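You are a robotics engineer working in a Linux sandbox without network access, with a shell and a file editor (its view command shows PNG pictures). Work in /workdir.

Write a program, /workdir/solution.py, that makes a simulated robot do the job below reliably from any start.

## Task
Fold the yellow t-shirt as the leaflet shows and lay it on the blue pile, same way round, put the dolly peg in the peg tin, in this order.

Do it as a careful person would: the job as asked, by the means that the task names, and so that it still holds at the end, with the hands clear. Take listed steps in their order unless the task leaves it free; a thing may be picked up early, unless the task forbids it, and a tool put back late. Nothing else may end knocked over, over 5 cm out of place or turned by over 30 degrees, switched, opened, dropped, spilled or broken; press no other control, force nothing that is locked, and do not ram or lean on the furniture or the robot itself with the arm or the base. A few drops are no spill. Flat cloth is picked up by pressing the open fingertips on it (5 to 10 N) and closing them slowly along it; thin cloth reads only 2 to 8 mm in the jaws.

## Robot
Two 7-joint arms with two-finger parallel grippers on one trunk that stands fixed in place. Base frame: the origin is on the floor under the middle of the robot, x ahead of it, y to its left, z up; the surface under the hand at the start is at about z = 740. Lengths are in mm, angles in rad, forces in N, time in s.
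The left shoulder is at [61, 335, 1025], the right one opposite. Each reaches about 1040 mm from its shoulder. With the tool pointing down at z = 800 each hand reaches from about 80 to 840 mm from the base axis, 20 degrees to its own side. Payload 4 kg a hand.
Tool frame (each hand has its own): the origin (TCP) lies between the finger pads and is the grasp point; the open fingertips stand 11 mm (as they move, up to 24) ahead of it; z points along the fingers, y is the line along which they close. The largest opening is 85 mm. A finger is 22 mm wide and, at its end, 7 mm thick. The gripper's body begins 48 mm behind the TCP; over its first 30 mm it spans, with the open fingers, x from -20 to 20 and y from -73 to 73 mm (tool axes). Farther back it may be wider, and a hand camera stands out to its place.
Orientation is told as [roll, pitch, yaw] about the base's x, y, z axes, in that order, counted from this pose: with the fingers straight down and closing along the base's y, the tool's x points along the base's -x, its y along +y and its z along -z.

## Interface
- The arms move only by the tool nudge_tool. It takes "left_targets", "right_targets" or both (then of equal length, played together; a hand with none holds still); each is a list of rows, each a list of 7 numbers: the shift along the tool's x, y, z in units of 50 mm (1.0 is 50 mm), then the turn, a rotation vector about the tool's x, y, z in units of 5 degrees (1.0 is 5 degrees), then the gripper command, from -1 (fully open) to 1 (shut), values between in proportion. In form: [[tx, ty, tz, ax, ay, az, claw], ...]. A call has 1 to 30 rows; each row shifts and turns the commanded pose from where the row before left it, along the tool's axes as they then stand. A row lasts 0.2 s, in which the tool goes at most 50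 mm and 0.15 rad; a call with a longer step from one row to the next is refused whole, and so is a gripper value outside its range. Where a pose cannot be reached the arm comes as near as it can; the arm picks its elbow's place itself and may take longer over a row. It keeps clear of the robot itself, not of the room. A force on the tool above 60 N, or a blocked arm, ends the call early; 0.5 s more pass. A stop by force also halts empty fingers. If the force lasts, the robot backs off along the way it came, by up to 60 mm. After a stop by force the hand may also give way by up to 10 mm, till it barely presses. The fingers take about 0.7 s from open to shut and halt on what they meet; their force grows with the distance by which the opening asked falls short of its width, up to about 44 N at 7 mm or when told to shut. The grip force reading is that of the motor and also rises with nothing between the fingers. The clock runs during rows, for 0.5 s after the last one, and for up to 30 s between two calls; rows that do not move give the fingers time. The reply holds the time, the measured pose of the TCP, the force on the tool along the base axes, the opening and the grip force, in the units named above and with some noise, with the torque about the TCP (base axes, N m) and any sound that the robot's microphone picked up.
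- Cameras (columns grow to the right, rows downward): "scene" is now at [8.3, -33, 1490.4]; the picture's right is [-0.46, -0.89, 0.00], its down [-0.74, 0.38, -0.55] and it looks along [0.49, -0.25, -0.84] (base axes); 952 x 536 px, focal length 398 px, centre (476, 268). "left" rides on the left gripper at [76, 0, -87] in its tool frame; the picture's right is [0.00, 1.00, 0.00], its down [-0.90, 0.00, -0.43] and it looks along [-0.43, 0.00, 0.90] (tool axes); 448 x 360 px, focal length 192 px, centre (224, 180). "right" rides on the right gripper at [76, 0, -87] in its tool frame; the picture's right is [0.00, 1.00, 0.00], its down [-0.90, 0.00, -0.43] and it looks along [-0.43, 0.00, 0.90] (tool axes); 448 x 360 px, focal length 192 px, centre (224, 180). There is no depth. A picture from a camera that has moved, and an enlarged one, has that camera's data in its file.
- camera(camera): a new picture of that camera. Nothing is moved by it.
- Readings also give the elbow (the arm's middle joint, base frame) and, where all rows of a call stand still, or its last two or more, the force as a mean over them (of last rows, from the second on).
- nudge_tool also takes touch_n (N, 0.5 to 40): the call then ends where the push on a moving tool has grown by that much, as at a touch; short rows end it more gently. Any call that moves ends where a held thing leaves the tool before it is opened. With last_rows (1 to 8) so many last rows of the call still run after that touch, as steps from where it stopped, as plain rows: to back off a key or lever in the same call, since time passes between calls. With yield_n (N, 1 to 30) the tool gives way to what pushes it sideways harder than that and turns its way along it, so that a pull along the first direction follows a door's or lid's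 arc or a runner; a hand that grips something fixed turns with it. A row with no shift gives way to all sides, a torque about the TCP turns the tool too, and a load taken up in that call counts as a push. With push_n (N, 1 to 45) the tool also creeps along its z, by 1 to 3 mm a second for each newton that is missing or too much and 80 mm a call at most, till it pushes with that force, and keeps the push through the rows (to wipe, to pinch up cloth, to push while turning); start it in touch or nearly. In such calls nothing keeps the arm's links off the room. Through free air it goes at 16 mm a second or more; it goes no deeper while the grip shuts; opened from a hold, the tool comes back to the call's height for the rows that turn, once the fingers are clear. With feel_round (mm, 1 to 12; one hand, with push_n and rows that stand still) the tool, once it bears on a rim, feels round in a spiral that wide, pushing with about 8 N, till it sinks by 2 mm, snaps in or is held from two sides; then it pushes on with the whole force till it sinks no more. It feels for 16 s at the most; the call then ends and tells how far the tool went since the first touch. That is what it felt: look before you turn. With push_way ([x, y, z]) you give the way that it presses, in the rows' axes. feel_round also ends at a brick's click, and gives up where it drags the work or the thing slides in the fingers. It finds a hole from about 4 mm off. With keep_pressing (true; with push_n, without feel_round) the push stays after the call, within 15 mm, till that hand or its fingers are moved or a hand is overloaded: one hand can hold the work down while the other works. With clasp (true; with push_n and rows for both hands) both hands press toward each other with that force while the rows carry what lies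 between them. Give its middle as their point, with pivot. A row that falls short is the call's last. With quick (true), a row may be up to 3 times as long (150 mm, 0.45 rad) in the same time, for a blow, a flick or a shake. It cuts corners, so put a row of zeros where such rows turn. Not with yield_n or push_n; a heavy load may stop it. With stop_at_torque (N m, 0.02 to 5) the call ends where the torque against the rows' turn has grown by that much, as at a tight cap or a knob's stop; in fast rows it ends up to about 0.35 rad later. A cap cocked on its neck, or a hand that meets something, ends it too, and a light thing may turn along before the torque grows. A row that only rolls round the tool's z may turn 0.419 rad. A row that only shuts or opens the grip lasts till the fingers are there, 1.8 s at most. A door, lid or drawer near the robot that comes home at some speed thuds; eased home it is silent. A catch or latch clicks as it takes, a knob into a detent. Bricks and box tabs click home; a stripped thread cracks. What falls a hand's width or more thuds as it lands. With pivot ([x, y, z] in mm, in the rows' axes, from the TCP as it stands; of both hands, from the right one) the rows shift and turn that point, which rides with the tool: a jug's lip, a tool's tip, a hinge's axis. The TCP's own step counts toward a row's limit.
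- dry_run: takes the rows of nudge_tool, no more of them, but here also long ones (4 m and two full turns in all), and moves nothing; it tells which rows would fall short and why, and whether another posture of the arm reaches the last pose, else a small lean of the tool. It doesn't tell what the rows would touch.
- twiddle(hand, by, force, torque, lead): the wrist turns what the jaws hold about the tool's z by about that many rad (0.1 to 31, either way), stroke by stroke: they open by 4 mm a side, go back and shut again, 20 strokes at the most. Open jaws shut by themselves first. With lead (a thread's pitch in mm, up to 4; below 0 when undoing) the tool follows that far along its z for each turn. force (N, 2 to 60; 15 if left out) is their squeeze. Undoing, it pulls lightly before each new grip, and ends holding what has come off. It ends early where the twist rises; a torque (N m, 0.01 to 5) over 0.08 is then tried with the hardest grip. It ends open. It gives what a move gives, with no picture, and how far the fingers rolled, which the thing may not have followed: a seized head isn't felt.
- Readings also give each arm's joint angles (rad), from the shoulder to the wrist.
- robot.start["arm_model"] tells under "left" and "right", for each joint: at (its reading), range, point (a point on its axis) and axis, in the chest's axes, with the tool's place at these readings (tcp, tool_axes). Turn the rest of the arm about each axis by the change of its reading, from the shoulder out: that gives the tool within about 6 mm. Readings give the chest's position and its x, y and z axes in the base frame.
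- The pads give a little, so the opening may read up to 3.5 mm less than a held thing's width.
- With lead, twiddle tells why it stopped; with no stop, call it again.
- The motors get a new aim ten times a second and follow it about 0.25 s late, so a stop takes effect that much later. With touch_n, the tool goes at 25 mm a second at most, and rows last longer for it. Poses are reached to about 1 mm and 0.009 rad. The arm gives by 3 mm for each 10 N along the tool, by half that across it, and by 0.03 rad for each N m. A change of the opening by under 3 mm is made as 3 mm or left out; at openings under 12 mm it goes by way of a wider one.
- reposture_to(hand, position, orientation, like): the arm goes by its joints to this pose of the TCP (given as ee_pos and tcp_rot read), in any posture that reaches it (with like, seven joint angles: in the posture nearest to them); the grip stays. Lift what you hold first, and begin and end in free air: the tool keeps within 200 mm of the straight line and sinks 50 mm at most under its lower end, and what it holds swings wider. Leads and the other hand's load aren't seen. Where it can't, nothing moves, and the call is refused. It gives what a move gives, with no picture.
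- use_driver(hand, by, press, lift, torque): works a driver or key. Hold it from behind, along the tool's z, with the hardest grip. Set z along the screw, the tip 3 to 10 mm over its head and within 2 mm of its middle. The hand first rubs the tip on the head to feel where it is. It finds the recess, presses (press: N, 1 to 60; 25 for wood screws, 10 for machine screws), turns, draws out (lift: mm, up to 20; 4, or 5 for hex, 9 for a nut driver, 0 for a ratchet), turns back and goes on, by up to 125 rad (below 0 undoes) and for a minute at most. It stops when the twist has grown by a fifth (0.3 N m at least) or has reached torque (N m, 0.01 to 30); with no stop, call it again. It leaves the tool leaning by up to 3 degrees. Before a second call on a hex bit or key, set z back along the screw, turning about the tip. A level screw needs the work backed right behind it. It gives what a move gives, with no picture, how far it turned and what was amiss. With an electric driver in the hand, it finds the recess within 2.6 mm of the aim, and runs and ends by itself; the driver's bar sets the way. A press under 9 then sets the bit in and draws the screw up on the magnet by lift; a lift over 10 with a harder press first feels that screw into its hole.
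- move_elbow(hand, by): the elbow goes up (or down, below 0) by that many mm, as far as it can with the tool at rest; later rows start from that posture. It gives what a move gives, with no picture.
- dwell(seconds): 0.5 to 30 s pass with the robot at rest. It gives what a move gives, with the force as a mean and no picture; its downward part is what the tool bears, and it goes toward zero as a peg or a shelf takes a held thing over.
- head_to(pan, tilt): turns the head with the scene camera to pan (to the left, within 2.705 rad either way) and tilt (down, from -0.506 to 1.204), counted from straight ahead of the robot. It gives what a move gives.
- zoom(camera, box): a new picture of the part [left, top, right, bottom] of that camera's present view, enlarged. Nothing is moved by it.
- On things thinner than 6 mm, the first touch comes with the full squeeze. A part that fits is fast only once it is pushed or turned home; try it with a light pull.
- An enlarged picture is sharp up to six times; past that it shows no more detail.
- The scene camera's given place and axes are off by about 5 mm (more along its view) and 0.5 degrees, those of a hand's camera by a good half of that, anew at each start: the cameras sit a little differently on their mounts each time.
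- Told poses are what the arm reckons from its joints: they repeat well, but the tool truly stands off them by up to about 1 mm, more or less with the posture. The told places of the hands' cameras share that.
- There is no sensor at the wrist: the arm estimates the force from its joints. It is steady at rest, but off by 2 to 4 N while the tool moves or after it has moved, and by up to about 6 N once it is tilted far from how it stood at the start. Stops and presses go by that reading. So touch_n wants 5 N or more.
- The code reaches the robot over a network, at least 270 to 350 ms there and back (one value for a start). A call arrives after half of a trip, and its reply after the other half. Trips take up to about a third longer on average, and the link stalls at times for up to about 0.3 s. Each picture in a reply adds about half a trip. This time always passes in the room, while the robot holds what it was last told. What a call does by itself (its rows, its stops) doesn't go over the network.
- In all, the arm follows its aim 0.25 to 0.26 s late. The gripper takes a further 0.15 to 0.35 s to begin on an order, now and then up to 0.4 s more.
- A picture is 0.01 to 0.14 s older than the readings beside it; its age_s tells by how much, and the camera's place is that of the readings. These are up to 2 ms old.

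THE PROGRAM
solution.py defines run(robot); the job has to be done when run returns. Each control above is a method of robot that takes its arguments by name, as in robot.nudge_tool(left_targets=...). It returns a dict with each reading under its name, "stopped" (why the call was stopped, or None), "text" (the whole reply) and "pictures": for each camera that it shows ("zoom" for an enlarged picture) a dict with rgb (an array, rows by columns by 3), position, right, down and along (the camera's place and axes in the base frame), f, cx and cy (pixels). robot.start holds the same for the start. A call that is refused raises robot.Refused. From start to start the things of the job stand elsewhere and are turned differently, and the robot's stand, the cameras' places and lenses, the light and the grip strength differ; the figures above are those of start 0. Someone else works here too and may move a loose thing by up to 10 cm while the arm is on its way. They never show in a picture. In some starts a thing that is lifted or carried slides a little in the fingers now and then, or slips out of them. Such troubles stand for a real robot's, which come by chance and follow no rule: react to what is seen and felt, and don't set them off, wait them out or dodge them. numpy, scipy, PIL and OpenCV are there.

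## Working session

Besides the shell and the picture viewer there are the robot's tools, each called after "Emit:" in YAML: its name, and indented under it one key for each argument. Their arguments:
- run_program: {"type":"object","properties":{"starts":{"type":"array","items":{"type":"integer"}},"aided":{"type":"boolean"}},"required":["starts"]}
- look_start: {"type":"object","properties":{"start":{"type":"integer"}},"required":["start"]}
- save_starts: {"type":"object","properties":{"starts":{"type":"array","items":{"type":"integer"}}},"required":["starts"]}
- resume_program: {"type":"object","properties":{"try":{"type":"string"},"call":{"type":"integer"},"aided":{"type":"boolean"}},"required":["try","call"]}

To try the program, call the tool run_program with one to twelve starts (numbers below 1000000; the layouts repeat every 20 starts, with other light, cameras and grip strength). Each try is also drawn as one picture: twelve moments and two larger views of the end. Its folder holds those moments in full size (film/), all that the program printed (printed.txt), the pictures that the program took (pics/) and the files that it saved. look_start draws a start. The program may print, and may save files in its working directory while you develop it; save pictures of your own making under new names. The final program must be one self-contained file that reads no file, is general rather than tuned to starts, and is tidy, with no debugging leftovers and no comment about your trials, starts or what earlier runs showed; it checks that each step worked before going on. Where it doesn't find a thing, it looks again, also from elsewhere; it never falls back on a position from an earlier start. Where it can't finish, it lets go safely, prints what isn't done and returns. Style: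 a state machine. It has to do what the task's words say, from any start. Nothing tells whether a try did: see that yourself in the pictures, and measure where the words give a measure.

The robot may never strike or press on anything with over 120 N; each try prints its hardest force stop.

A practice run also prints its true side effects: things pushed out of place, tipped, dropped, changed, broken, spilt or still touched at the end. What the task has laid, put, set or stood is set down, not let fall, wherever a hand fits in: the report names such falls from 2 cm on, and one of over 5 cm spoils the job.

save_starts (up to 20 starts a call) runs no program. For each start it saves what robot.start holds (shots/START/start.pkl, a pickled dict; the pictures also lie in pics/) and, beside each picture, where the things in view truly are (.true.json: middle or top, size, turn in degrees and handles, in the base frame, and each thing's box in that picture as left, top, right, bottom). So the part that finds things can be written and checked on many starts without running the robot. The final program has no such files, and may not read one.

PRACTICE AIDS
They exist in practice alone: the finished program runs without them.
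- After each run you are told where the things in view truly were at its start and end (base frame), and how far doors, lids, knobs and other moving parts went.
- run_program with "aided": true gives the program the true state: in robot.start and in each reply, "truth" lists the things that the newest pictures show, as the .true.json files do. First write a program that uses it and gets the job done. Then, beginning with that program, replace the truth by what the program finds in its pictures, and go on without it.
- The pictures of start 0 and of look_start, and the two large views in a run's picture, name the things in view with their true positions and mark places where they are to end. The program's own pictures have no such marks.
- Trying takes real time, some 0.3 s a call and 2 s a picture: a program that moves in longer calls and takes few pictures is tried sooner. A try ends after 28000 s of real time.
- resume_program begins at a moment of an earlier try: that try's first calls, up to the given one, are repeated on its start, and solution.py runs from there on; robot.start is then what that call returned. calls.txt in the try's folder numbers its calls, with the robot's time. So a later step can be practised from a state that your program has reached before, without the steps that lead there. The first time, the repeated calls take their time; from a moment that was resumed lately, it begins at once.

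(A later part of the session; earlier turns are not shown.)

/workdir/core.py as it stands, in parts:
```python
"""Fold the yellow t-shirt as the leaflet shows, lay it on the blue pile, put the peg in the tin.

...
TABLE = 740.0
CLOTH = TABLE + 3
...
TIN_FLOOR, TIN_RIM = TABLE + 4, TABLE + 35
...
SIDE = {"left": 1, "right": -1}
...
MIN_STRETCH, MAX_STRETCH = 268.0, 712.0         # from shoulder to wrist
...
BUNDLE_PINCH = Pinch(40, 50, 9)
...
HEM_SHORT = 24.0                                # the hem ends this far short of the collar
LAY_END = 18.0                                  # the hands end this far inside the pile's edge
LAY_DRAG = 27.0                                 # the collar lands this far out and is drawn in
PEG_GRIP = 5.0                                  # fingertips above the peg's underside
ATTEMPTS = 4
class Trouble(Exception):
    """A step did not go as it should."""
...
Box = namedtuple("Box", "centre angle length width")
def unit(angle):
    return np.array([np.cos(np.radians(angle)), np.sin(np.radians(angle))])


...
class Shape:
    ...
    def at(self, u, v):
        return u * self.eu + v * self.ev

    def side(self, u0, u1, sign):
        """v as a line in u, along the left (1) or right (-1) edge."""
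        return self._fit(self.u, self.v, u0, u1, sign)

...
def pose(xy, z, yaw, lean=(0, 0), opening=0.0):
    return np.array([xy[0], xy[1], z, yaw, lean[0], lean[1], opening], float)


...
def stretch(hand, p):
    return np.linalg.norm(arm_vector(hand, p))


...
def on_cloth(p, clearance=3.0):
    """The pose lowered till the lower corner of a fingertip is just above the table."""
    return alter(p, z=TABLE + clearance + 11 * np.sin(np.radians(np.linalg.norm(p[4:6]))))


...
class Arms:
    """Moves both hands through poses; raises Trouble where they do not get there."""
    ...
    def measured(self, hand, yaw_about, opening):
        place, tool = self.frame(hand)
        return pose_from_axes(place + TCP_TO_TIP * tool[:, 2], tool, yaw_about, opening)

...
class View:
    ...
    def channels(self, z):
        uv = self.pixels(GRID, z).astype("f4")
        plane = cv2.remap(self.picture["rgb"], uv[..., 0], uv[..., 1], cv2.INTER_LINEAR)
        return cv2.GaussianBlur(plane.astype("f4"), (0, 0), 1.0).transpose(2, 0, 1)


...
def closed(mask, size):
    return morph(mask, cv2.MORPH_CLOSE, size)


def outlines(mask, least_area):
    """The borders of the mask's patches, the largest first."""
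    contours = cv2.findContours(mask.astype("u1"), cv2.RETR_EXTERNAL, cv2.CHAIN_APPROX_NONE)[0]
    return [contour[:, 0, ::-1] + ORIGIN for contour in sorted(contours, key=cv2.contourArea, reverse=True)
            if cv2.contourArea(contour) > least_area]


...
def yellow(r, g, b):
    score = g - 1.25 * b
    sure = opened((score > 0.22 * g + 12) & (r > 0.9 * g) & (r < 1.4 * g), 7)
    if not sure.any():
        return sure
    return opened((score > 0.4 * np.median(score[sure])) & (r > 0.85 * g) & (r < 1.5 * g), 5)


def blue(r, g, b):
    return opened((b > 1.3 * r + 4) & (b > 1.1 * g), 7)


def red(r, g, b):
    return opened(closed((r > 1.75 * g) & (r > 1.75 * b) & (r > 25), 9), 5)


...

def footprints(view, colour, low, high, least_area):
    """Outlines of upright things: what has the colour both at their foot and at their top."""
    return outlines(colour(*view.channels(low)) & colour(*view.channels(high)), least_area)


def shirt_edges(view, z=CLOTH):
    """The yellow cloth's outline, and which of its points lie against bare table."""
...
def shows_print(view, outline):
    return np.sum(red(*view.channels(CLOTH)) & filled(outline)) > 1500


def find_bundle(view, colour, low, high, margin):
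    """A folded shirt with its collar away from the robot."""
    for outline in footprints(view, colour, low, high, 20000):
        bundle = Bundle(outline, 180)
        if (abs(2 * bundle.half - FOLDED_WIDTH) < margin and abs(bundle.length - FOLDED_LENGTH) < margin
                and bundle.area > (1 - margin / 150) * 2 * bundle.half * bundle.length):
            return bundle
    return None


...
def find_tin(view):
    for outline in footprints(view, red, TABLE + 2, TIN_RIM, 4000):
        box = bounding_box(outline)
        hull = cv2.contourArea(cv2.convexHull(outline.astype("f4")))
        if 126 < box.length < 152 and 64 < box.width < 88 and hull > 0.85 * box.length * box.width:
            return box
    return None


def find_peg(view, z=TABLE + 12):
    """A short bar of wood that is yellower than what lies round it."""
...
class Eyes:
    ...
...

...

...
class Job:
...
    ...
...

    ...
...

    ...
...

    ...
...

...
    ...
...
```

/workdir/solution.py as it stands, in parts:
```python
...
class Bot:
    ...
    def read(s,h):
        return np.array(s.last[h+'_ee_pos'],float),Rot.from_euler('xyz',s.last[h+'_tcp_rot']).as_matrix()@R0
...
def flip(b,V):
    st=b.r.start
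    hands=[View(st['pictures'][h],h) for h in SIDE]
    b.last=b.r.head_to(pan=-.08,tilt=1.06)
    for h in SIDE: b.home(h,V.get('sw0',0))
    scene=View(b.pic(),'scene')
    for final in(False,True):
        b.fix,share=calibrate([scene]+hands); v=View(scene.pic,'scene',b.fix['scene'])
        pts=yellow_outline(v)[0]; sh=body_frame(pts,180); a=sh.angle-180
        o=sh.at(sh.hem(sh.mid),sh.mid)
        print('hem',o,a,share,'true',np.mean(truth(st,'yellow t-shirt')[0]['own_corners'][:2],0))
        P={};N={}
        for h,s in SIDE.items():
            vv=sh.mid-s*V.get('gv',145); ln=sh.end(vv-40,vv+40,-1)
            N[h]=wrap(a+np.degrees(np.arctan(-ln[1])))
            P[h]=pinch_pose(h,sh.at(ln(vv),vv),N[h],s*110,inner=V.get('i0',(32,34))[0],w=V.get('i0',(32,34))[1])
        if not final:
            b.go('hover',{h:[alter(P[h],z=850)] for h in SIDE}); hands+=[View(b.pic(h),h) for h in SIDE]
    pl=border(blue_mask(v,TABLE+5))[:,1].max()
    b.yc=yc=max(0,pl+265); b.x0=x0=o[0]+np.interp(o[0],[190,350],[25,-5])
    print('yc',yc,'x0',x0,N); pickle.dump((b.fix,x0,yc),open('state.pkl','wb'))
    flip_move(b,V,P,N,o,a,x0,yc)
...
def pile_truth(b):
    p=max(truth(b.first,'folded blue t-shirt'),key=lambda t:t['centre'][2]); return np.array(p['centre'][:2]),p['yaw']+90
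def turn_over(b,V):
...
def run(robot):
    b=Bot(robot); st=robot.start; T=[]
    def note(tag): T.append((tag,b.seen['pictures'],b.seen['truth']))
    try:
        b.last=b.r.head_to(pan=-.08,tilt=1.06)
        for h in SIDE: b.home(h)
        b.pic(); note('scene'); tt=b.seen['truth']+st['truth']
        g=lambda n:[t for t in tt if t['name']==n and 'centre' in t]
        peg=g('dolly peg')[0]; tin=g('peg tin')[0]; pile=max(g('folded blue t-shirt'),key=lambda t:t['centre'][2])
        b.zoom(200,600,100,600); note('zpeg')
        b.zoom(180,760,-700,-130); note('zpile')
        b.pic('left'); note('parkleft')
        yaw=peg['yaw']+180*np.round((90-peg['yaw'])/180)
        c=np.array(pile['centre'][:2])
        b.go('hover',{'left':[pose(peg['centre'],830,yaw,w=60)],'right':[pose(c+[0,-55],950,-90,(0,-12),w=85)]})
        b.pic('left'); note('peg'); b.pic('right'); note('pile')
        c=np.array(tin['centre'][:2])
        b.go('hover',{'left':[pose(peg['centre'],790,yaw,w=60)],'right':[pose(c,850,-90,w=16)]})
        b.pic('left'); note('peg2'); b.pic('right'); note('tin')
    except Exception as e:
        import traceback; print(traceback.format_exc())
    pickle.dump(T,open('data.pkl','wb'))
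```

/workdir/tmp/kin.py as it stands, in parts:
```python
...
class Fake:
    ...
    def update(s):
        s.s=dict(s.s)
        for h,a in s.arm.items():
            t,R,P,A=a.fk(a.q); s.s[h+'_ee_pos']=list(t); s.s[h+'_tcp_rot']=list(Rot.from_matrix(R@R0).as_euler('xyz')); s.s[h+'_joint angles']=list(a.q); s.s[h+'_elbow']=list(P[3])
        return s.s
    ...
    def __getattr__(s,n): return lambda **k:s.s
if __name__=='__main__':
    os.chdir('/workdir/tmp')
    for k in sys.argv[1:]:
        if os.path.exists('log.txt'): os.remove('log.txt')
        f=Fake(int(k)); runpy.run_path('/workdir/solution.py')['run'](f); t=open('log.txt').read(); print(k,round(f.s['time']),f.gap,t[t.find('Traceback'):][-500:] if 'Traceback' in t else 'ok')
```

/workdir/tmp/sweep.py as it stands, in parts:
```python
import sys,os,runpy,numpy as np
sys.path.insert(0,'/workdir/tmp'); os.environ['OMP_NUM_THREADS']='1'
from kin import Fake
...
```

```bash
    """Takes pictures, and looks from other places for what they do not show."""

    def __init__(self, robot, arms):
        self.robot, self.arms = robot, arms
        self.fix = {camera: np.zeros(6) for camera in CAMERAS}
        self.last = self.scene = None

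    def turn_head(self, pan=HEAD_PAN):
        self.robot.head_to(pan=pan, tilt=HEAD_TILT)

    def look(self, camera="scene"):
        self.last = View(self.robot.camera(camera=camera)["pictures"][camera], camera, self.fix[camera])
        if camera == "scene":
            self.scene = self.last
        return self.last

    def look_closely(self, centre, reach):
        corners = self.scene.pixels(centre + reach * np.array([[1, 1], [1, -1], [-1, 1], [-1, -1]]), TABLE)
        size = np.array(self.scene.picture["rgb"].shape[1::-1]) - 1
        box = np.clip([corners.min(0), corners.max(0)], 0, size).astype(int).ravel().tolist()
        self.last = View(self.robot.zoom(camera="scene", box=box)["pictures"]["zoom"], "scene", self.fix["scene"])
        return self.last

    def search(self, name, find, first=None):
        """What `find` makes of the first view that shows the thing. The hands must be free."""
        found = find(first or self.look())
        for attempt in (self.with_hands_aside, self.with_head_turned, self.with_hand_cameras):
            if found is None:
                found = attempt(find)
        if found is None:
            raise Trouble(f"the {name} is not to be seen")
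        return found

    def with_hands_aside(self, find):
        self.arms.move({hand: [pose((420, side * 740), TABLE + 190, side * 90, (0, side * 10), 30)]
                        for hand, side in SIDE.items()})
        found = find(self.look())
        self.arms.move({hand: [rest_pose(hand)] for hand in SIDE})
        return found

    def with_head_turned(self, find):
        found = None
        for pan in (HEAD_PAN + 0.6, HEAD_PAN - 0.6):
            if found is None:
                self.turn_head(pan)
                found = find(self.look())
        self.turn_head()
        self.look()
        return found

    def with_hand_cameras(self, find):
        found = None
        for hand, side in SIDE.items():
            for y in (560, 360, 160):
                if found is None:
                    self.arms.move({hand: [pose((450, side * y), TABLE + 230, side * 90, (0, side * 12), 85)]})
                    found = find(self.look(hand))
            self.arms.rest(hand)
        return found

    def check_unmoved(self, outline, z=CLOTH):
        edges = shirt_edges(self.look(), z)
        if edges and edges[1].any() and np.percentile(cKDTree(outline).query(edges[0][edges[1]])[0], 70) > 6:
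            raise Trouble("the shirt has been moved")


# ---------------------------------------------------------------- the job

class State(Enum):
    SURVEY = "find the things"
    CLEAR_PEG = "move the peg out of the shirt's way"
    TURN_FACE_DOWN = "spread the shirt face down"
    FOLD_RIGHT = "fold its right side in"
    FOLD_LEFT = "fold its left side in"
    FOLD_HEM = "fold its hem up to the collar"
    LAY_ON_PILE = "turn it over onto the pile"
    CHECK_PILE = "check that it lies square on the pile"
    FIND_PEG = "find the peg"
    PASS_PEG = "bring the peg within reach of the right hand"
    PEG_TO_TIN = "put the peg in the tin"
    DONE = "done"


AFTER_TROUBLE = {State.CLEAR_PEG: State.SURVEY, State.TURN_FACE_DOWN: State.SURVEY,
                 State.PASS_PEG: State.FIND_PEG, State.PEG_TO_TIN: State.FIND_PEG}


class Job:
    """The state machine: each state is a method that does its step and names the next state."""

    def __init__(self, robot):
        self.robot = robot
        self.arms = Arms(robot)
        self.eyes = Eyes(robot, self.arms)
        self.start_views = [View(robot.start["pictures"][hand], hand) for hand in SIDE]
        self.visits = Counter()
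        self.shirt = self.spread = self.pile = self.peg = None
        self.place = None           # where the collar of the face-down shirt is to lie
        self.peg_hand = None        # the hand that holds the peg

    def run(self):
        state = State.SURVEY
        while state is not State.DONE:
            self.visits[state] += 1
            if self.visits[state] > ATTEMPTS * (2 if state in AFTER_TROUBLE.values() else 1):
                steps = list(State)
                print("Not done:", "; ".join(step.value for step in steps[steps.index(state):-1]))
                return
            try:
                state = getattr(self, state.name.lower())()
            except (Trouble, self.robot.Refused) as trouble:
                print(f"Could not {state.value}: {trouble}")
                self.let_go_safely()
                state = AFTER_TROUBLE.get(state, state)

    def let_go_safely(self):
        """Sets down whatever is held and takes the hands away; goes on even if a part fails."""
        arms = self.arms

        def put_down():
            if arms.trail:
                arms.take_back()
            elif self.peg_hand and self.holds_peg():
                arms.touch_down(self.peg_hand, TABLE + PEG_GRIP - 3)

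        def lift_off():
            opened_hands = {hand: alter(p, opening=max(p[6], 28)) for hand, p in arms.now.items()}
            arms.release({hand: [p] * 4 + [alter(p, z=max(p[2], TABLE + 140))] for hand, p in opened_hands.items()})

        for part in (put_down, lift_off, arms.withdraw):
            try:
                part()
            except (Trouble, self.robot.Refused) as trouble:
                print(f"While letting go: {trouble}")
        self.peg_hand, self.start_views = None, []

    # -------- the shirt

    def survey(self):
        self.eyes.turn_head()
        self.arms.rest()
        self.eyes.search("shirt", find_shirt)
        self.overview = self.eyes.last
        self.measure_spread_shirt([])
        if not shows_print(self.overview, self.shirt.outline):
            self.spread = self.look_at_shirt(Garment, CLOTH, self.shirt.outline.mean(0))
            return State.FOLD_RIGHT
        self.pile = self.eyes.search("pile", find_pile)
        if not self.pile.collar_is_back():
            print("The pile's collar does not seem to point away from the robot.")
        hem = self.shirt.at(self.shirt.foot(self.shirt.middle), self.shirt.middle)
        sleeve_span = np.ptp(self.shirt.v) / 2
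        self.place = np.array([hem[0] + np.interp(hem[0], [190, 350], [25, -5]),
                               max(0, self.pile.outline[:, 1].max() + sleeve_span + 16)])
        self.peg = self.eyes.search("peg", find_peg)
        return State.CLEAR_PEG if self.swept_by_shirt(ends_of(self.peg)).any() else State.TURN_FACE_DOWN

    def measure_spread_shirt(self, more_views):
        told = [View(view.picture, view.camera) for view in [self.overview] + self.start_views + more_views]
        self.eyes.fix = calibrate(told)
        self.overview = View(told[0].picture, told[0].camera, self.eyes.fix[told[0].camera])
        self.shirt = Garment(shirt_edges(self.overview)[0], 180)

    def swept_by_shirt(self, points):
        """Which points the shirt will cover or brush as it is turned face down."""
        by_sleeve = points[..., 0] < self.place[0] + 0.58 * self.shirt.length
        middle = max(self.place[1], self.shirt.outline[:, 1].mean())
        edge = np.where(by_sleeve, self.place[1] + np.ptp(self.shirt.v) / 2, middle + self.shirt.half)
        return points[..., 1] < edge + 35

    def look_at_shirt(self, kind, z, centre=None):
        """The face-down shirt, with u running away from the robot."""
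        view = self.eyes.look_closely(self.spread.outline.mean(0) if centre is None else centre, 295)
        return kind(self.eyes.search("shirt", lambda v: find_shirt(v, z), view), 0)

    def shoulder_pinches(self):
        shirt, poses = self.shirt, {}
        for hand, side in SIDE.items():
            v = shirt.middle - side * SHOULDER_GRIP
            seam = shirt.end(v - 40, v + 40, -1)
            outward = wrap(shirt.angle - 180 - np.degrees(np.arctan(seam[1])))
            poses[hand] = pinch_pose(hand, shirt.at(seam(v), v), outward, side * 110, SHOULDER_PINCH)
        return poses

    def turn_face_down(self):
        """Lifts the shirt by its shoulders, swings it out and lays it down toward the robot."""
        arms, eyes = self.arms, self.eyes
        arms.move({hand: [alter(p, z=TABLE + 110)] for hand, p in self.shoulder_pinches().items()})
        hand_views = [eyes.look(hand) for hand in SIDE]
        eyes.check_unmoved(self.shirt.outline)
        self.measure_spread_shirt(hand_views)
        arms.move({hand: [p] for hand, p in self.shoulder_pinches().items()})
        arms.pinch(SIDE, SHOULDER_PINCH)

        shirt, (x, y) = self.shirt, self.place
        half = distance(arms.now["left"][:2], arms.now["right"][:2]) / 2 + 6
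        aside = (shirt.at(shirt.foot(shirt.middle), shirt.middle)[1] - y) / 2

        def both(*keys):
            return {hand: [pose((x + ahead, y + left + side * half), TABLE + height, side * 90, (-pitch, -side * roll))
                           for ahead, left, height, pitch, roll in keys] for hand, side in SIDE.items()}

        swing = both((300, aside, 300, 20, 5), (350, 0, 435, 45, 5), (490, 0, 435, 60, 5))
        arms.carry({hand: [alter(arms.now[hand], 25 * shirt.eu, up=60)] + swing[hand] for hand in SIDE}, step=42)
        arms.carry(both((445, 0, 385, 55, 5), (250, 0, 195, 35, 5), (85, 0, 35, 20, 2.5), (55, 0, 10, 20, 0)), step=30)
        let_go = {hand: alter(p, opening=30) for hand, p in arms.now.items()}
        arms.release({hand: [p, alter(p, (-20, 0), up=25), alter(p, z=TABLE + 120)] for hand, p in let_go.items()})
        arms.withdraw()

        self.spread = self.look_at_shirt(Garment, CLOTH, self.place + (shirt.length / 2, 0))
        if shows_print(eyes.last, self.spread.outline) or self.spread.area < 0.8 * shirt.area:
            raise Trouble("it does not lie spread out face down")
        return State.FOLD_RIGHT

    def fold_right(self):
        self.fold_side(-1)
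        return State.FOLD_LEFT

    def fold_left(self):
        self.fold_side(1)
        return State.FOLD_HEM

    def fold_side(self, side):
        """One hand takes the sleeve and the other the hem's corner, and they swing inward."""
        arms = self.arms
        hem_hand = "left" if side > 0 else "right"
        sleeve_hand = OTHER[hem_hand]
        shirt = self.look_at_shirt(Garment, CLOTH)
        middle = self.middle_line(shirt)
        out = side * shirt.ev

        v = side * (np.max(side * shirt.v) - 30)
        sleeve, sleeve_out = edge_near(shirt.outline, shirt.at(shirt.end(v - 3, v + 3, -1)(v), v))
        u = shirt.foot(middle + side * 130) - 24
        corner = shirt.at(u, shirt.side(u - 70, u, side)(u))
        outward = {sleeve_hand: wrap(sleeve_out, shirt.angle + side * 90), hem_hand: shirt.angle + side * 90}
        poses = {sleeve_hand: pinch_pose(sleeve_hand, sleeve, sleeve_out, -side * 150, SIDE_PINCH, lean=25),
                 hem_hand: pinch_pose(hem_hand, corner, outward[hem_hand], 0, SIDE_PINCH, lean=8)}
        overhang = {hand: poses[hand][:2] @ out - side * middle - line
                    for hand, line in ((sleeve_hand, SLEEVE_TURN), (hem_hand, HEM_TURN))}
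        hands = [hand for hand in SIDE if overhang[hand] > 5]

        if hands:
            arms.move({hand: [alter(poses[hand], -out * 200 * (hand == sleeve_hand), z=TABLE + 90)] for hand in hands})
            self.eyes.check_unmoved(shirt.outline)
            arms.move({hand: [alter(poses[hand], z=TABLE + 45), poses[hand]] for hand in hands})
            arms.pinch(hands, SIDE_PINCH)
            paths, ways = {}, {}
            for hand in hands:
                p, edge = arms.now[hand], unit(outward[hand])
                ways[hand] = edge - 2 * (edge @ out) * out
                lean = 40 * ways[hand] + (p[4:6] - 2 * (p[4:6] @ out) * out) * (hand == hem_hand)
                height = 16 if hand == sleeve_hand and side > 0 else 12
                yaw = p[3] - 2 * (outward[hand] - outward[hem_hand])
                paths[hand] = arc(p, pose(p[:2] - 2 * overhang[hand] * out, TABLE + height, yaw, lean), 16)
            arms.carry(paths)
            self.slip_off(ways)
            arms.withdraw(last=hem_hand)

        shirt = self.look_at_shirt(Garment, CLOTH)
        if np.max(side * (shirt.v - self.middle_line(shirt))) > FOLDED_WIDTH / 2 + 2 * TOLERANCE:
            raise Trouble("that side still sticks out")

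    def middle_line(self, shirt):
        """Where the middle of the spread shirt lies in the frame of the partly folded one."""
        if shirt.edge[1](shirt.waist) - self.spread.at(self.spread.waist, self.spread.middle) @ shirt.ev \
                > self.spread.half - 30:
            return shirt.edge[1](shirt.waist) - self.spread.half
        return self.spread.at(self.spread.waist, self.spread.middle) @ shirt.ev

    def slip_off(self, ways):
        """Opens the fingers and draws them off the cloth's edge, each along its way."""
        keys = {}
        for hand, way in ways.items():
            p = alter(reachable(hand, self.arms.now[hand]), 4 * way, up=7, opening=22)
            keys[hand] = [p, alter(p, 25 * way, up=14), alter(p, 35 * way, up=100)]
        self.arms.release(keys)

    def fold_hem(self):
        arms = self.arms
        strip = self.look_at_shirt(Garment, CLOTH + 3)
        if strip.length > 1.5 * FOLDED_LENGTH:
            poses = {}
            for hand, side in SIDE.items():
                v = strip.middle + side * (strip.half - 20)
                poses[hand] = pinch_pose(hand, strip.at(strip.foot(v), v), strip.angle, side * 270, HEM_PINCH, lean=4)
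            arms.move({hand: [alter(p, SIDE[hand] * 30 * strip.ev, z=TABLE + 70)] for hand, p in poses.items()})
            self.eyes.check_unmoved(strip.outline, CLOTH + 3)
            arms.move({hand: [alter(p, z=TABLE + 35), p] for hand, p in poses.items()})
            arms.pinch(SIDE, HEM_PINCH)
            goal = strip.collar + HEM_SHORT + HEM_PINCH.depth
            for pitch in range(35, -1, -5):
                ends = {hand: tipped(alter(p, strip.eu * (goal - p[:2] @ strip.eu), z=TABLE + 26), -strip.eu * pitch)
                        for hand, p in arms.now.items()}
                if all(stretch(hand, p) > MIN_STRETCH + 5 for hand, p in ends.items()):
                    break
            arms.carry({hand: arc(arms.now[hand], ends[hand], 22) for hand in SIDE})
            self.slip_off({hand: -strip.eu for hand in SIDE})
            arms.withdraw()
        if self.look_at_shirt(Bundle, TABLE + 14).length > FOLDED_LENGTH + 3 * TOLERANCE:
            raise Trouble("the hem is not at the collar")
        return State.LAY_ON_PILE

    def over_pile(self, hand, grip, roll, key):
        """A pose over the pile; `key` is the way from its near edge, the height and the pitch."""
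        pile, (ahead, height, pitch) = self.pile, key
        xy = pile.at(pile.foot(pile.middle) - ahead, pile.middle - SIDE[hand] * grip)
        p = pose(xy, PILE_TOP + height, SIDE[hand] * 90 + pile.angle - 180, -pile.ev * SIDE[hand] * roll)
        return tipped(p, pile.eu * pitch)

    def plan_laying(self, grip, length):
        """The keys of the laying, and for each hand the least roll with which it reaches them."""
        for pitch, most in ((20, 40), (30, 45), (40, 45), (45, 50), (50, 55)):
            low = pitch - 10
            keys = [(LAY_END + length + LAY_DRAG + 10, length + 37, low),
                    (LAY_END + length + LAY_DRAG, length + 2, pitch),
                    (LAY_END + 50, 40, low), (LAY_END + 10, 16, low), (LAY_END, 12, low)]
            rolls = {}
            for hand in SIDE:
                rolls[hand] = next((roll for roll in range(20, most + 1, 5)
                                    if stretch(hand, self.over_pile(hand, grip, roll, keys[-1])) > MIN_STRETCH + 7
                                    and stretch(hand, self.over_pile(hand, grip, roll, keys[1])) < MAX_STRETCH), None)
            if None not in rolls.values():
                return keys, rolls
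        raise Trouble("the pile is out of reach")

    def lay_on_pile(self):
        """Hangs the bundle by its fold, lands its collar end on the pile and lays it toward the robot."""
        arms, eyes = self.arms, self.eyes
        self.pile = eyes.search("pile", find_pile)
        bundle = self.look_at_shirt(Bundle, TABLE + 14)
        grip = bundle.half - 28
        length = bundle.foot(bundle.middle) - bundle.end(bundle.middle - grip, bundle.middle + grip, -1)(bundle.middle)
        keys, rolls = self.plan_laying(grip, length)
        poses = {}
        for hand, side in SIDE.items():
            v = bundle.middle + side * grip
            xy = bundle.at(bundle.foot(v) - BUNDLE_PINCH.depth + BUNDLE_PINCH.opening / 2, v)
            lean = side * rolls[hand] * bundle.ev
            poses[hand] = on_cloth(pose(xy, 0, side * 90 + bundle.angle, lean, BUNDLE_PINCH.opening), clearance=8)
        arms.move({hand: [alter(p, SIDE[hand] * 30 * bundle.ev, z=TABLE + 80)] for hand, p in poses.items()})
        eyes.check_unmoved(bundle.outline, TABLE + 14)
        arms.move({hand: [alter(p, z=TABLE + 50), p] for hand, p in poses.items()})
        arms.pinch(SIDE, BUNDLE_PINCH)
        arms.carry({hand: [alter(p, -40 * bundle.eu, z=z) for z in (TABLE + 110, PILE_TOP + keys[0][1])]
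                    for hand, p in arms.now.items()}, step=35)

        pile = find_pile(eyes.look())
        if pile and distance(pile.centre, self.pile.centre) > 12:
            self.pile = pile
        paths = {hand: [self.over_pile(hand, grip, rolls[hand], key) for key in keys] for hand in SIDE}
        arms.carry({hand: path[:1] for hand, path in paths.items()}, step=35, settle=6)
        arms.carry({hand: path[1:] for hand, path in paths.items()}, step=20)
        arms.release({hand: [alter(p, up=up, opening=40) for up in (0, 45, 100)] for hand, p in arms.now.items()})
        return State.CHECK_PILE

    def check_pile(self):
        self.arms.move({"left": [alter(rest_pose("left"), (0, -150), up=20)]})
        self.arms.rest()
        shirt, pile = self.eyes.search("folded shirt", find_shirt_on_pile), self.pile
        laid = Shape(shirt.outline, pile.angle)
        gaps = [np.percentile(mine, share) - np.percentile(theirs, share)
                for mine, theirs in ((laid.u, pile.u), (laid.v, pile.v)) for share in (3, 97)]
        if np.max(np.abs(gaps)) > 1.5 * TOLERANCE:
            print(f"Not done: an edge of the shirt lies {np.max(np.abs(gaps)):.0f} mm off the pile's.")
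        return State.FIND_PEG

    # -------- the peg

    def clear_peg(self):
        wish = self.place + (0.75 * self.shirt.length, 310)
        barred = self.swept_by_shirt(GRID)
        self.shift_peg(self.eyes.search("free place", lambda view: find_free_spot(view, wish, barred)))
        return State.SURVEY

    def find_peg(self):
        self.peg = self.eyes.search("peg", find_peg)
        tin = self.eyes.search("tin", find_tin)
        offsets = ends_of(self.peg) - tin.centre
        if (np.all(abs(offsets @ unit(tin.angle)) < tin.length / 2 + 5)
                and np.all(abs(offsets @ unit(tin.angle + 90)) < tin.width / 2 + 5)):
            return State.DONE
        within_reach = stretch("right", pose(self.peg.centre, TABLE + 70, 0)) < MAX_STRETCH - 30
        return State.PEG_TO_TIN if within_reach else State.PASS_PEG

    def pass_peg(self):
        wish = self.spread.outline.mean(0)
        self.shift_peg(self.eyes.search("free place", lambda view: find_free_spot(view, wish)))
        return State.FIND_PEG

    def holds_peg(self):
        return 9 < self.arms.width(self.peg_hand) < 24

    def pick_peg(self, hand):
        """Hovers over the peg till the hand's camera finds it where it was expected, then takes it."""
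        arms, peg = self.arms, self.peg

        def over(box, height):
            easy = bearing(box.centre - shoulder(hand)[:2]) + SIDE[hand] * 115
            return pose(box.centre, TABLE + height, wrap(box.angle, easy, 180), opening=46)

        arms.move({hand: [over(peg, 110)]})
        for _ in range(ATTEMPTS):
            arms.move({hand: [over(peg, 60)]})
            expected, peg = peg, find_peg(self.eyes.look(hand))
            if peg is None:
                raise Trouble("the peg is not under the hand")
            if distance(peg.centre, expected.centre) < 12:
                break
        p = over(peg, 28)
        p[3] = wrap(p[3], arms.now[hand][3], 180)
        arms.move({hand: [p]})
        if arms.touch_down(hand, TABLE + PEG_GRIP) > TABLE + PEG_GRIP + 7:
            raise Trouble("the fingers met something above the table")
        self.peg_hand = hand
        arms.grip(hand, 0)
        self.carry_peg([alter(arms.now[hand], z=TABLE + 30)])

    def carry_peg(self, keys):
        self.arms.move({self.peg_hand: keys}, step=30)
        if not self.holds_peg():
            raise Trouble("the peg is not in the hand")

    def set_peg_down(self, floor):
        arms, hand = self.arms, self.peg_hand
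        if arms.touch_down(hand, floor + PEG_GRIP - 4) > floor + PEG_GRIP + 14:
            raise Trouble("the peg met something on its way down")
        arms.grip(hand, 28)
        self.peg_hand = None
        arms.move({hand: [alter(arms.now[hand], z=TABLE + 140)]})
        arms.rest(hand)

    def shift_peg(self, spot):
        self.pick_peg("left")
        self.carry_peg([pose(spot, TABLE + 30, 90)])
        self.set_peg_down(TABLE)

    def peg_to_tin(self):
        """Carries the peg low, round the pile, and stands it lengthwise in the tin."""
        tin = self.eyes.search("tin", find_tin)
        self.pick_peg("right")
        beside = self.pile.outline[:, 1].max() + 110
        yaw = wrap(tin.angle, -90, 180)
        lane = (tin.centre[0], max(beside, tin.centre[1] + 200))
        self.carry_peg([pose((self.arms.now["right"][0], max(lane[1], self.arms.now["right"][1])), TABLE + 30, yaw),
                        pose(lane, TABLE + 30, yaw), pose(lane, TIN_RIM + 20, yaw)])
        tin = find_tin(self.eyes.look()) or tin
        self.carry_peg([pose(tin.centre, TIN_RIM + 20, wrap(tin.angle, yaw, 180))])
        self.set_peg_down(TIN_FLOOR)
        return State.FIND_PEG


def run(robot):
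    Job(robot).run()
EOF
python3 -m py_compile core.py; wc core.py; awk 'length>120' core.py | wc -l
```

```text
 1040  5293 45901 core.py
0
```

```bash
cd /workdir && python3 - <<'EOF'
s=open('core.py').read()
def rep(a,b,n=1):
    global s
    assert s.count(a)>=1,a
    s=s.replace(a,b)
rep('LAY_END = 18.0 ','LAY_END = 21.0 ')
rep('''def footprints(view, colour, low, high, least_area):
    """Outlines of upright things: what has the colour both at their foot and at their top."""
    return outlines(colour(*view.channels(low)) & colour(*view.channels(high)), least_area)


''','')
rep('''    """A folded shirt with its collar away from the robot."""
    for outline in footprints(view, colour, low, high, 20000):
''','''    """A folded shirt, collar away from the robot: what has its colour both at its foot and at its top."""
    for outline in outlines(colour(*view.channels(low)) & colour(*view.channels(high)), 20000):
''')
rep('''    for outline in footprints(view, red, TABLE + 2, TIN_RIM, 4000):
''','''    """What is red at the height of the rim, and red or behind the pile at the tin's foot."""
    foot = view.channels(TABLE + 2)
    for outline in outlines(red(*view.channels(TIN_RIM)) & closed(red(*foot) | blue(*foot) | yellow(*foot), 9), 4000):
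''')
rep('FIND_PEG','LOOK_FOR_PEG'); rep('def find_peg(self)','def look_for_peg(self)')
rep('''        self.eyes.search("shirt", find_shirt)
        self.overview = self.eyes.last
        self.measure_spread_shirt([])
        if not shows_print(self.overview, self.shirt.outline):
            self.spread = self.look_at_shirt(Garment, CLOTH, self.shirt.outline.mean(0))
            return State.FOLD_RIGHT
''','''        outline, self.overview = self.eyes.search("shirt", find_shirt), self.eyes.last
        if not shows_print(self.overview, outline):
            self.spread = self.look_at_shirt(Garment, CLOTH, outline.mean(0))
            return State.FOLD_RIGHT
        self.measure_spread_shirt([])
''')
rep('''        if shirt.edge[1](shirt.waist) - self.spread.at(self.spread.waist, self.spread.middle) @ shirt.ev \\
                > self.spread.half - 30:
            return shirt.edge[1](shirt.waist) - self.spread.half
        return self.spread.at(self.spread.waist, self.spread.middle) @ shirt.ev
''','''        before = self.spread.at(self.spread.waist, self.spread.middle) @ shirt.ev
        by_left_edge = shirt.edge[1](shirt.waist) - self.spread.half
        return by_left_edge if by_left_edge > before - 30 else before
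''')
rep("self.shirt = self.spread = self.pile = self.peg = None","self.overview = self.shirt = self.spread = self.pile = self.peg = None")
rep("except (Trouble, self.robot.Refused) as trouble:\n                print(f\"Could","except (Trouble, ValueError, self.robot.Refused) as trouble:\n                print(f\"Could")
open('core.py','w').write(s)
EOF
rm -rf dev/*; cat > dev/patch.py <<'EOF'


# ======== development patch
import builtins, time, pickle, traceback, sys
_LOG=open('log.txt','a'); _T0=time.time()
def print(*a,**k): builtins.print(*a,file=_LOG,flush=True)
np.set_printoptions(precision=1,suppress=True)
def _tag():
    f=sys._getframe(2); n=[]
    while f:
        if f.f_code.co_name not in('send','play','move','_send','run','<lambda>','_w','<module>'): n.append(f.f_code.co_name)
        if f.f_code.co_name=='run': break
        f=f.f_back
    return '<'.join(n[:3])
_send0=Arms.send
def _send(s,paths,**kw):
    tag=_tag()
    if hasattr(s.robot,'gaps') and isinstance(s.robot.gaps,dict): s.robot.tag=tag
    why=_send0(s,paths,**kw); l=s.reading
    ex=[x for x in l['text'].split('\n') if x and not x.startswith(('left_','right_','time','chest','head','truth','hardest','stops so')) and 'joints allow' not in x]
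    if ex or why: print('   TEXT',tag,why,ex)
    print(tag,'t=%.1f real=%.0f'%(l['time'],time.time()-_T0),*['\n    %s %s tip%s F%s w%.1f g%.1f j%s'%(h[0],s.now[h],s.measured(h,0,0)[:3],l[h+'_ft_force'],l[h+'_width'],l[h+'_grip_force'],list(np.round(l[h+'_joint angles'],2).tolist())) for h in SIDE])
    return why
Arms.send=_send
_rp0=Arms.reposture
def _rp(s,h):
    ok=_rp0(s,h)
    if not ok: print('NOREPOSTURE',h,s.now[h])
    return ok
Arms.reposture=_rp
for _s in State:
    if _s is State.DONE: continue
    def _mk(name,f):
        def _w(self):
            print('STATE',name,'t=%.0f'%self.arms.reading['time'])
            try: return f(self)
            except Exception as e:
                if not isinstance(e,Trouble): print(traceback.format_exc())
                raise
        return _w
    setattr(Job,_s.name.lower(),_mk(_s.name,getattr(Job,_s.name.lower())))
_las0=Job.look_at_shirt
def _las(s,kind,z,centre=None):
    g=_las0(s,kind,z,centre); m=s.middle_line(g) if s.spread else g.middle
    print('SHAPE a %.1f mid %.0f w %.0f len %.0f area %.0f | L %.0f %.0f R %.0f %.0f'%(g.angle,g.middle,2*g.half,g.length,g.area/1000,*[sg*(g.side(u-30,u+30,sg)(u)-m) for sg in(1,-1) for u in(g.collar+80,g.collar+g.length-50)]))
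    return g
Job.look_at_shirt=_las
for _n in('with_hands_aside','with_head_turned','with_hand_cameras'):
    def _mk(name,f):
        def _w(self,find): print('SEARCH',name); return f(self,find)
        return _w
    setattr(Eyes,_n,_mk(_n,getattr(Eyes,_n)))
class _Spy:
    def __init__(s,r): s.__dict__['r']=r
    def __getattr__(s,n):
        f=getattr(s.r,n)
        if n not in('camera','zoom'): return f
        def g(**k):
            o=f(**k)
            for t in o.get('truth',[]):
                if t['name'] in('yellow t-shirt','dolly peg'): print('TRUTH',{k:t[k] for k in t if k not in('box','own_corners','size')})
            return o
        return g
def which(robot):
    key=tuple(robot.start['left_ee_pos'][:2])
    L={0:(531.1,113.4),1:(486.5,242.2),2:(514.7,173.2),3:(433.0,153.6),4:(451.7,83.8),5:(457.5,45.8),6:(554.2,293.8),7:(492.3,230.4),8:(465.8,280.9),9:(509.9,187.6),10:(523.5,346.0),11:(509.1,188.6),12:(491.5,233.4),13:(470.1,272.6),14:(375.3,25.2),15:(548.2,304.2),16:(512.1,181.5),17:(423.5,178.8),18:(505.1,199.8),19:(497.9,219.0)}
    return min(L,key=lambda k:np.hypot(L[k][0]-key[0],L[k][1]-key[1]))
VARIANTS={}
def run(robot):
    V=VARIANTS.get(which(robot),{}); print('VARIANT',V); globals().update(V)
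    job=Job(_Spy(robot)); job.run(); print('END t=%.0f'%job.arms.reading['time'])
    pickle.dump(job.eyes.fix,open('fix.pkl','wb'))
    if job.pile:
        job.eyes.look(); job.eyes.look_closely(job.pile.centre+(60,0),200)
EOF
cat > mk.sh <<'EOF'
#!/bin/bash
cat core.py dev/patch.py ${1:+dev/$1.py} > solution.py; python3 -m py_compile solution.py; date
EOF
./mk.sh
cat > tmp/mime.py <<'EOF'
# kinematic dry run of the whole job on ideal shapes
import sys,os,runpy,json,numpy as np
sys.path.insert(0,'/workdir/tmp'); os.environ['OMP_NUM_THREADS']='1'
from kin import Fake
from multiprocessing import Pool
os.chdir('/workdir/tmp')
def dense(P):
    P=np.array(P,float); return np.concatenate([np.linspace(a,c,int(np.linalg.norm(a-c))+1,endpoint=False) for a,c in zip(P,np.roll(P,-1,0))])
H=[(0,163),(258,163),(247,203),(340,255),(406,140),(443,55),(432,0)]; H=np.array(H+[(u,-v) for u,v in H[-2::-1]],float)
def one(k):
    G=runpy.run_path('/workdir/solution.py')['run'].__globals__; out=[]; G['print']=lambda *a,**kw:out.append(' '.join(map(str,a))) if str(a[0]).startswith(('Could','Not','While','NOREP','Trace','   TEXT','PLAN')) else None
    G.update(eval(sys.argv[1]) if len(sys.argv)>1 else {})
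    f=Fake(k); T=f.start['truth']; unit=G['unit']; Box=G['Box']; job=G['Job'](f); E=job.eyes
    g=lambda n:[t for t in T if t['name']==n and 'centre' in t]
    sh=g('yellow t-shirt')[0]; o=np.mean(sh['own_corners'][:2],0)[:2]; a=G['bearing'](np.array(sh['neck'][:2])-o)
    up=dense([o+u*unit(a)+v*unit(a+90) for u,v in H]); pl=max(g('folded blue t-shirt'),key=lambda t:t['centre'][2]); c=np.array(pl['centre'][:2]); pa=pl['yaw']+90
    pile=G['Bundle'](dense([c+u*unit(pa)+v*unit(pa+90) for u,v in((-115,-87),(85,-87),(103,-55),(92,0),(103,55),(85,87),(-115,87))]),180)
    W=dict(peg=Box(np.array(g('dolly peg')[0]['centre'][:2]),g('dolly peg')[0]['yaw'],92,16),stage=0); tin=Box(np.array(g('peg tin')[0]['centre'][:2]),90,137,75)
    def search(name,find,first=None):
        if name=='free place': return find(None)
        return {'shirt':up,'pile':pile,'folded shirt':pile,'peg':W['peg'],'tin':tin}[name]
    E.search=search; E.look=lambda *a:None; E.check_unmoved=lambda *a:None
    G.update(find_free_spot=lambda v,w,b=None:w+(0,20),find_pile=lambda v:pile,find_tin=lambda v:tin,find_peg=lambda v:W['peg'],shows_print=lambda *a:W['stage']==0,find_shirt_on_pile=lambda v:pile)
    def meas(v): job.shirt=G['Garment'](up,180)
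    job.measure_spread_shirt=meas; job.holds_peg=lambda:True
    rel=job.arms.release
    def release(keys): W['stage']+=1; rel(keys)
    job.arms.release=release
    sp=job.set_peg_down
    def setp(floor): W['peg']=Box(job.arms.now[job.peg_hand][:2],90,92,16); sp(floor)
    job.set_peg_down=setp
    pl0=job.plan_laying
    def plan(*a):
        r=pl0(*a); out.append('pitch %d roll %d/%d'%(r[0][1][2],*r[1].values())); return r
    job.plan_laying=plan
    def las(kind,z,centre=None):
        P=np.c_[443-H[:,0],H[:,1]]; s=W['stage']
        if s>=2: P[:,1]=np.maximum(P[:,1],-91)
        if s>=3: P[:,1]=np.minimum(P[:,1],91)
        if s>=4: P[:,0]=np.minimum(P[:,0],224)
        return kind(dense(P+job.place),0)
    job.look_at_shirt=las
    job.run()
    tight=sorted((v[0],t) for t,v in f.gaps.items())[:2]
    return '%2d t%d %s %s j6 %.1f/%.1f jmax %.2f %s'%(k,f.s['time'],''.join(s.name[0]+s.name[-1].lower() for s,n in job.visits.items() if 'PEG' in s.name for _ in range(n)),tight,*f.j6.values(),f.j7,[x[-260:] for x in out[:3]])
if __name__=='__main__':
    with Pool(os.cpu_count()) as p:
        for s in p.map(one,range(20),1): print(s.replace("'",''))
EOF
time python3 tmp/mime.py
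```

```text
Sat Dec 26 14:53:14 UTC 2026
 0 t225 CgLgLgLgPgPn [(75, carry<lay_on_pile), (75, lay_on_pile)] j6 -1.0/-1.0 jmax 2.88 [pitch 20 roll 35/20]
 1 t194 LgLgLgPgPn [(63, carry<lay_on_pile), (63, lay_on_pile)] j6 -0.8/-0.8 jmax 3.05 [pitch 20 roll 30/20]
 2 t224 CgLgLgLgPgPn [(71, carry<fold_hem), (71, fold_hem)] j6 -0.7/-0.8 jmax 3.05 [pitch 20 roll 20/35]
 3 t197 LgLgLgPgPn [(73, carry<fold_side<fold_left), (74, carry<fold_side<fold_right)] j6 -1.0/-0.9 jmax 3.05 [pitch 30 roll 45/20]
 4 t224 CgLgLgLgPgPn [(71, carry<fold_hem), (71, fold_hem)] j6 -0.8/-0.8 jmax 3.05 [pitch 20 roll 35/30]
 5 t291 Cg [(81, carry<turn_face_down), (81, release<release<turn_face_down)] j6 -1.0/-1.0 jmax 3.05 [pitch 30 roll 45/25, "   TEXT carry<lay_on_pile a hand fell short [right short 6 row 13 q [-1.1  0.5 -0.1  2.2 -0.8  0.8  3.1]]", Could not turn it over onto the pile: a hand fell short]
 6 t272 Cg [(62, carry<fold_side<fold_left), (71, carry<fold_hem)] j6 -0.6/-0.7 jmax 3.05 [pitch 50 roll 20/55, "   TEXT carry<lay_on_pile a hand fell short [right short 10 row 0 q [-1.3  0.6 -0.8  1.9 -0.8  1.   3.1]]", Could not turn it over onto the pile: a hand fell short]
 7 t194 LgLgLgPgPn [(63, carry<lay_on_pile), (63, lay_on_pile)] j6 -0.9/-0.9 jmax 3.05 [pitch 20 roll 20/30]
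 8 t193 LgLgLgPgPn [(51, carry<lay_on_pile), (51, lay_on_pile)] j6 -0.8/-0.7 jmax 3.05 [pitch 20 roll 20/25]
 9 t224 CgLgLgLgPgPn [(71, carry<fold_hem), (71, fold_hem)] j6 -0.8/-0.8 jmax 3.04 [pitch 20 roll 40/20]
10 t193 LgLgLgPgPn [(39, carry<lay_on_pile), (39, release<release<lay_on_pile)] j6 -0.9/-0.9 jmax 2.83 [pitch 20 roll 20/20]
11 t223 CgLgLgLgPgPn [(62, carry<lay_on_pile), (63, lay_on_pile)] j6 -1.0/-1.0 jmax 2.80 [pitch 20 roll 30/20]
12 t193 LgLgLgPgPn [(60, carry<lay_on_pile), (60, release<release<lay_on_pile)] j6 -0.7/-0.8 jmax 3.05 [pitch 20 roll 20/30]
13 t222 CgLgLgLgPgPn [(38, carry<lay_on_pile), (40, lay_on_pile)] j6 -0.6/-0.8 jmax 3.05 [pitch 20 roll 20/20]
14 t289 Cg [(87, carry<fold_side<fold_left), (88, carry<fold_side<fold_right)] j6 -1.0/-1.0 jmax 3.05 [pitch 45 roll 50/20, "   TEXT carry<lay_on_pile a hand fell short [right short 7 row 3 q [-1.1  0.6 -0.2  1.5 -0.8  1.1  3.1]]", Could not turn it over onto the pile: a hand fell short]
15 t195 LgLgLgPgPn [(36, carry<lay_on_pile), (40, lay_on_pile)] j6 -0.7/-0.8 jmax 3.05 [pitch 20 roll 20/20]
16 t258  [(71, carry<fold_hem), (71, fold_hem)] j6 -0.8/-0.8 jmax 3.05 [pitch 30 roll 35/20, "   TEXT carry<lay_on_pile a hand fell short [right short 9 row 10 q [-1.   0.4  0.1  2.1 -0.8  0.9  3.1]]", Could not turn it over onto the pile: a hand fell short]
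17 t192 LgLgLgPgPn [(51, carry<lay_on_pile), (51, lay_on_pile)] j6 -0.7/-0.7 jmax 3.05 [pitch 20 roll 20/25]
18 t193 LgLgLgPgPn [(51, carry<lay_on_pile), (51, lay_on_pile)] j6 -0.9/-0.9 jmax 3.05 [pitch 20 roll 20/25]
19 t194 LgLgLgPgPn [(51, carry<lay_on_pile), (51, lay_on_pile)] j6 -0.8/-0.8 jmax 3.05 [pitch 20 roll 25/20]
real	0m23.586s
user	0m45.282s
sys	0m0.360s
```

```bash
cd /workdir && python3 - <<'EOF'
s=open('core.py').read()
def rep(a,b,n=1):
    global s
    assert s.count(a)>=1,a
    s=s.replace(a,b)
a=s.index('    def plan_laying'); b=s.index('    def lay_on_pile')
s=s[:a]+'''    def plan_laying(self, grip, length):
        """The keys of the laying, and for each hand the least roll with which it reaches them all."""
        def reaches(hand, roll):
            return all(MIN_STRETCH + 7 < stretch(hand, self.over_pile(hand, grip, roll, key)) < MAX_STRETCH
                       for key in keys)

        landing = LAY_END + length + LAY_DRAG
        for pitch, most in ((15, 35), (20, 40), (30, 45), (40, 45), (45, 50), (50, 55), (55, 60)):
            for last in (10, 0, -10, -20, 20):
                keys = [(landing + 5, length + 37, pitch), (landing, length + 2, pitch),
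                        (LAY_END + 50, 40, last), (LAY_END + 10, 16, last), (LAY_END, 12, last)]
                choices = {"left": range(20, most + 1, 5), "right": range(15, 31, 5)}
                rolls = {hand: next((roll for roll in choices[hand] if reaches(hand, roll)), None) for hand in SIDE}
                if None not in rolls.values():
                    return keys, rolls
        raise Trouble("the pile is out of reach")

'''+s[b:]
rep('SIDE[hand] * 90 + pile.angle - 180','BUNDLE_YAW[hand] + pile.angle - 180')
rep('on_cloth(pose(xy, 0, side * 90 + bundle.angle, lean, BUNDLE_PINCH.opening), clearance=8)','on_cloth(pose(xy, 0, BUNDLE_YAW[hand] + bundle.angle, lean, BUNDLE_PINCH.opening), 8)')
rep('''PEG_GRIP = 5.0''','''BUNDLE_YAW = {"left": 90.0, "right": -270.0}    # both hand cameras on the side of the pile
PEG_GRIP = 5.0''')
open('core.py','w').write(s)
EOF
./mk.sh; sed -i "s/'pitch %d roll %d\/%d'%(r\[0\]\[1\]\[2\],/'pitch %d,%d roll %d\/%d'%(r[0][1][2],r[0][-1][2],/" tmp/mime.py; python3 tmp/mime.py
```

```text
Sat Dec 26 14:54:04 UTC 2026
 0 t228 CgLgLgLgPgPn [(86, carry<turn_face_down), (86, release<release<turn_face_down)] j6 -1.0/-1.0 jmax 2.88 [pitch 20,10 roll 35/15]
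 1 t196 LgLgLgPgPn [(71, carry<fold_hem), (71, fold_hem)] j6 -0.8/-0.8 jmax 2.83 [pitch 15,10 roll 35/15]
 2 t227 CgLgLgLgPgPn [(71, carry<fold_hem), (71, fold_hem)] j6 -0.7/-0.8 jmax 2.75 [pitch 15,0 roll 30/20]
 3 t200 LgLgLgPgPn [(73, carry<fold_side<fold_left), (74, carry<fold_side<fold_right)] j6 -1.0/-0.9 jmax 2.74 [pitch 40,10 roll 45/15]
 4 t227 CgLgLgLgPgPn [(71, carry<fold_hem), (71, fold_hem)] j6 -0.8/-0.8 jmax 2.63 [pitch 20,10 roll 40/30]
 5 t227 CgLgLgLgPgPn [(81, carry<turn_face_down), (81, release<release<turn_face_down)] j6 -1.0/-1.0 jmax 2.68 [pitch 40,10 roll 35/15]
 6 t226 CgLgLgLgPgPn [(62, carry<fold_side<fold_left), (71, carry<fold_hem)] j6 -0.6/-0.7 jmax 2.74 [pitch 15,-10 roll 20/30]
 7 t197 LgLgLgPgPn [(88, carry<fold_side<fold_left), (92, carry<turn_face_down)] j6 -0.9/-0.9 jmax 2.70 [pitch 15,10 roll 25/30]
 8 t196 LgLgLgPgPn [(71, carry<fold_hem), (71, fold_hem)] j6 -0.8/-0.7 jmax 2.66 [pitch 15,10 roll 25/25]
 9 t226 CgLgLgLgPgPn [(71, carry<fold_hem), (71, fold_hem)] j6 -0.8/-0.8 jmax 2.61 [pitch 30,10 roll 30/15]
10 t196 LgLgLgPgPn [(83, carry<fold_side<fold_left), (92, carry<turn_face_down)] j6 -0.9/-0.9 jmax 2.77 [pitch 15,10 roll 30/15]
11 t226 CgLgLgLgPgPn [(83, carry<fold_side<fold_left), (83, carry<fold_side<fold_right)] j6 -1.0/-1.0 jmax 2.71 [pitch 15,10 roll 35/15]
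12 t196 LgLgLgPgPn [(59, carry<lay_on_pile), (59, release<release<lay_on_pile)] j6 -0.7/-0.8 jmax 2.80 [pitch 15,10 roll 20/30]
13 t225 CgLgLgLgPgPn [(71, carry<fold_hem), (71, fold_hem)] j6 -0.6/-0.8 jmax 2.67 [pitch 15,10 roll 20/20]
14 t230 CgLgLgLgPgPn [(87, carry<fold_side<fold_left), (88, carry<fold_side<fold_right)] j6 -1.0/-1.0 jmax 2.71 [pitch 50,10 roll 50/15]
15 t197 LgLgLgPgPn [(34, release<release<lay_on_pile), (42, carry<lay_on_pile)] j6 -0.7/-0.8 jmax 2.77 [pitch 15,10 roll 20/15]
16 t197 LgLgLgPgPn [(71, carry<fold_hem), (71, fold_hem)] j6 -0.8/-0.8 jmax 2.59 [pitch 30,10 roll 40/15]
17 t195 LgLgLgPgPn [(71, carry<fold_hem), (71, fold_hem)] j6 -0.7/-0.7 jmax 2.72 [pitch 15,10 roll 30/25]
18 t196 LgLgLgPgPn [(70, release<release<slip_off), (71, carry<fold_hem)] j6 -0.9/-0.9 jmax 2.63 [pitch 15,10 roll 25/25]
19 t197 LgLgLgPgPn [(71, carry<fold_hem), (71, fold_hem)] j6 -0.8/-0.8 jmax 2.62 [pitch 15,10 roll 30/15]
```

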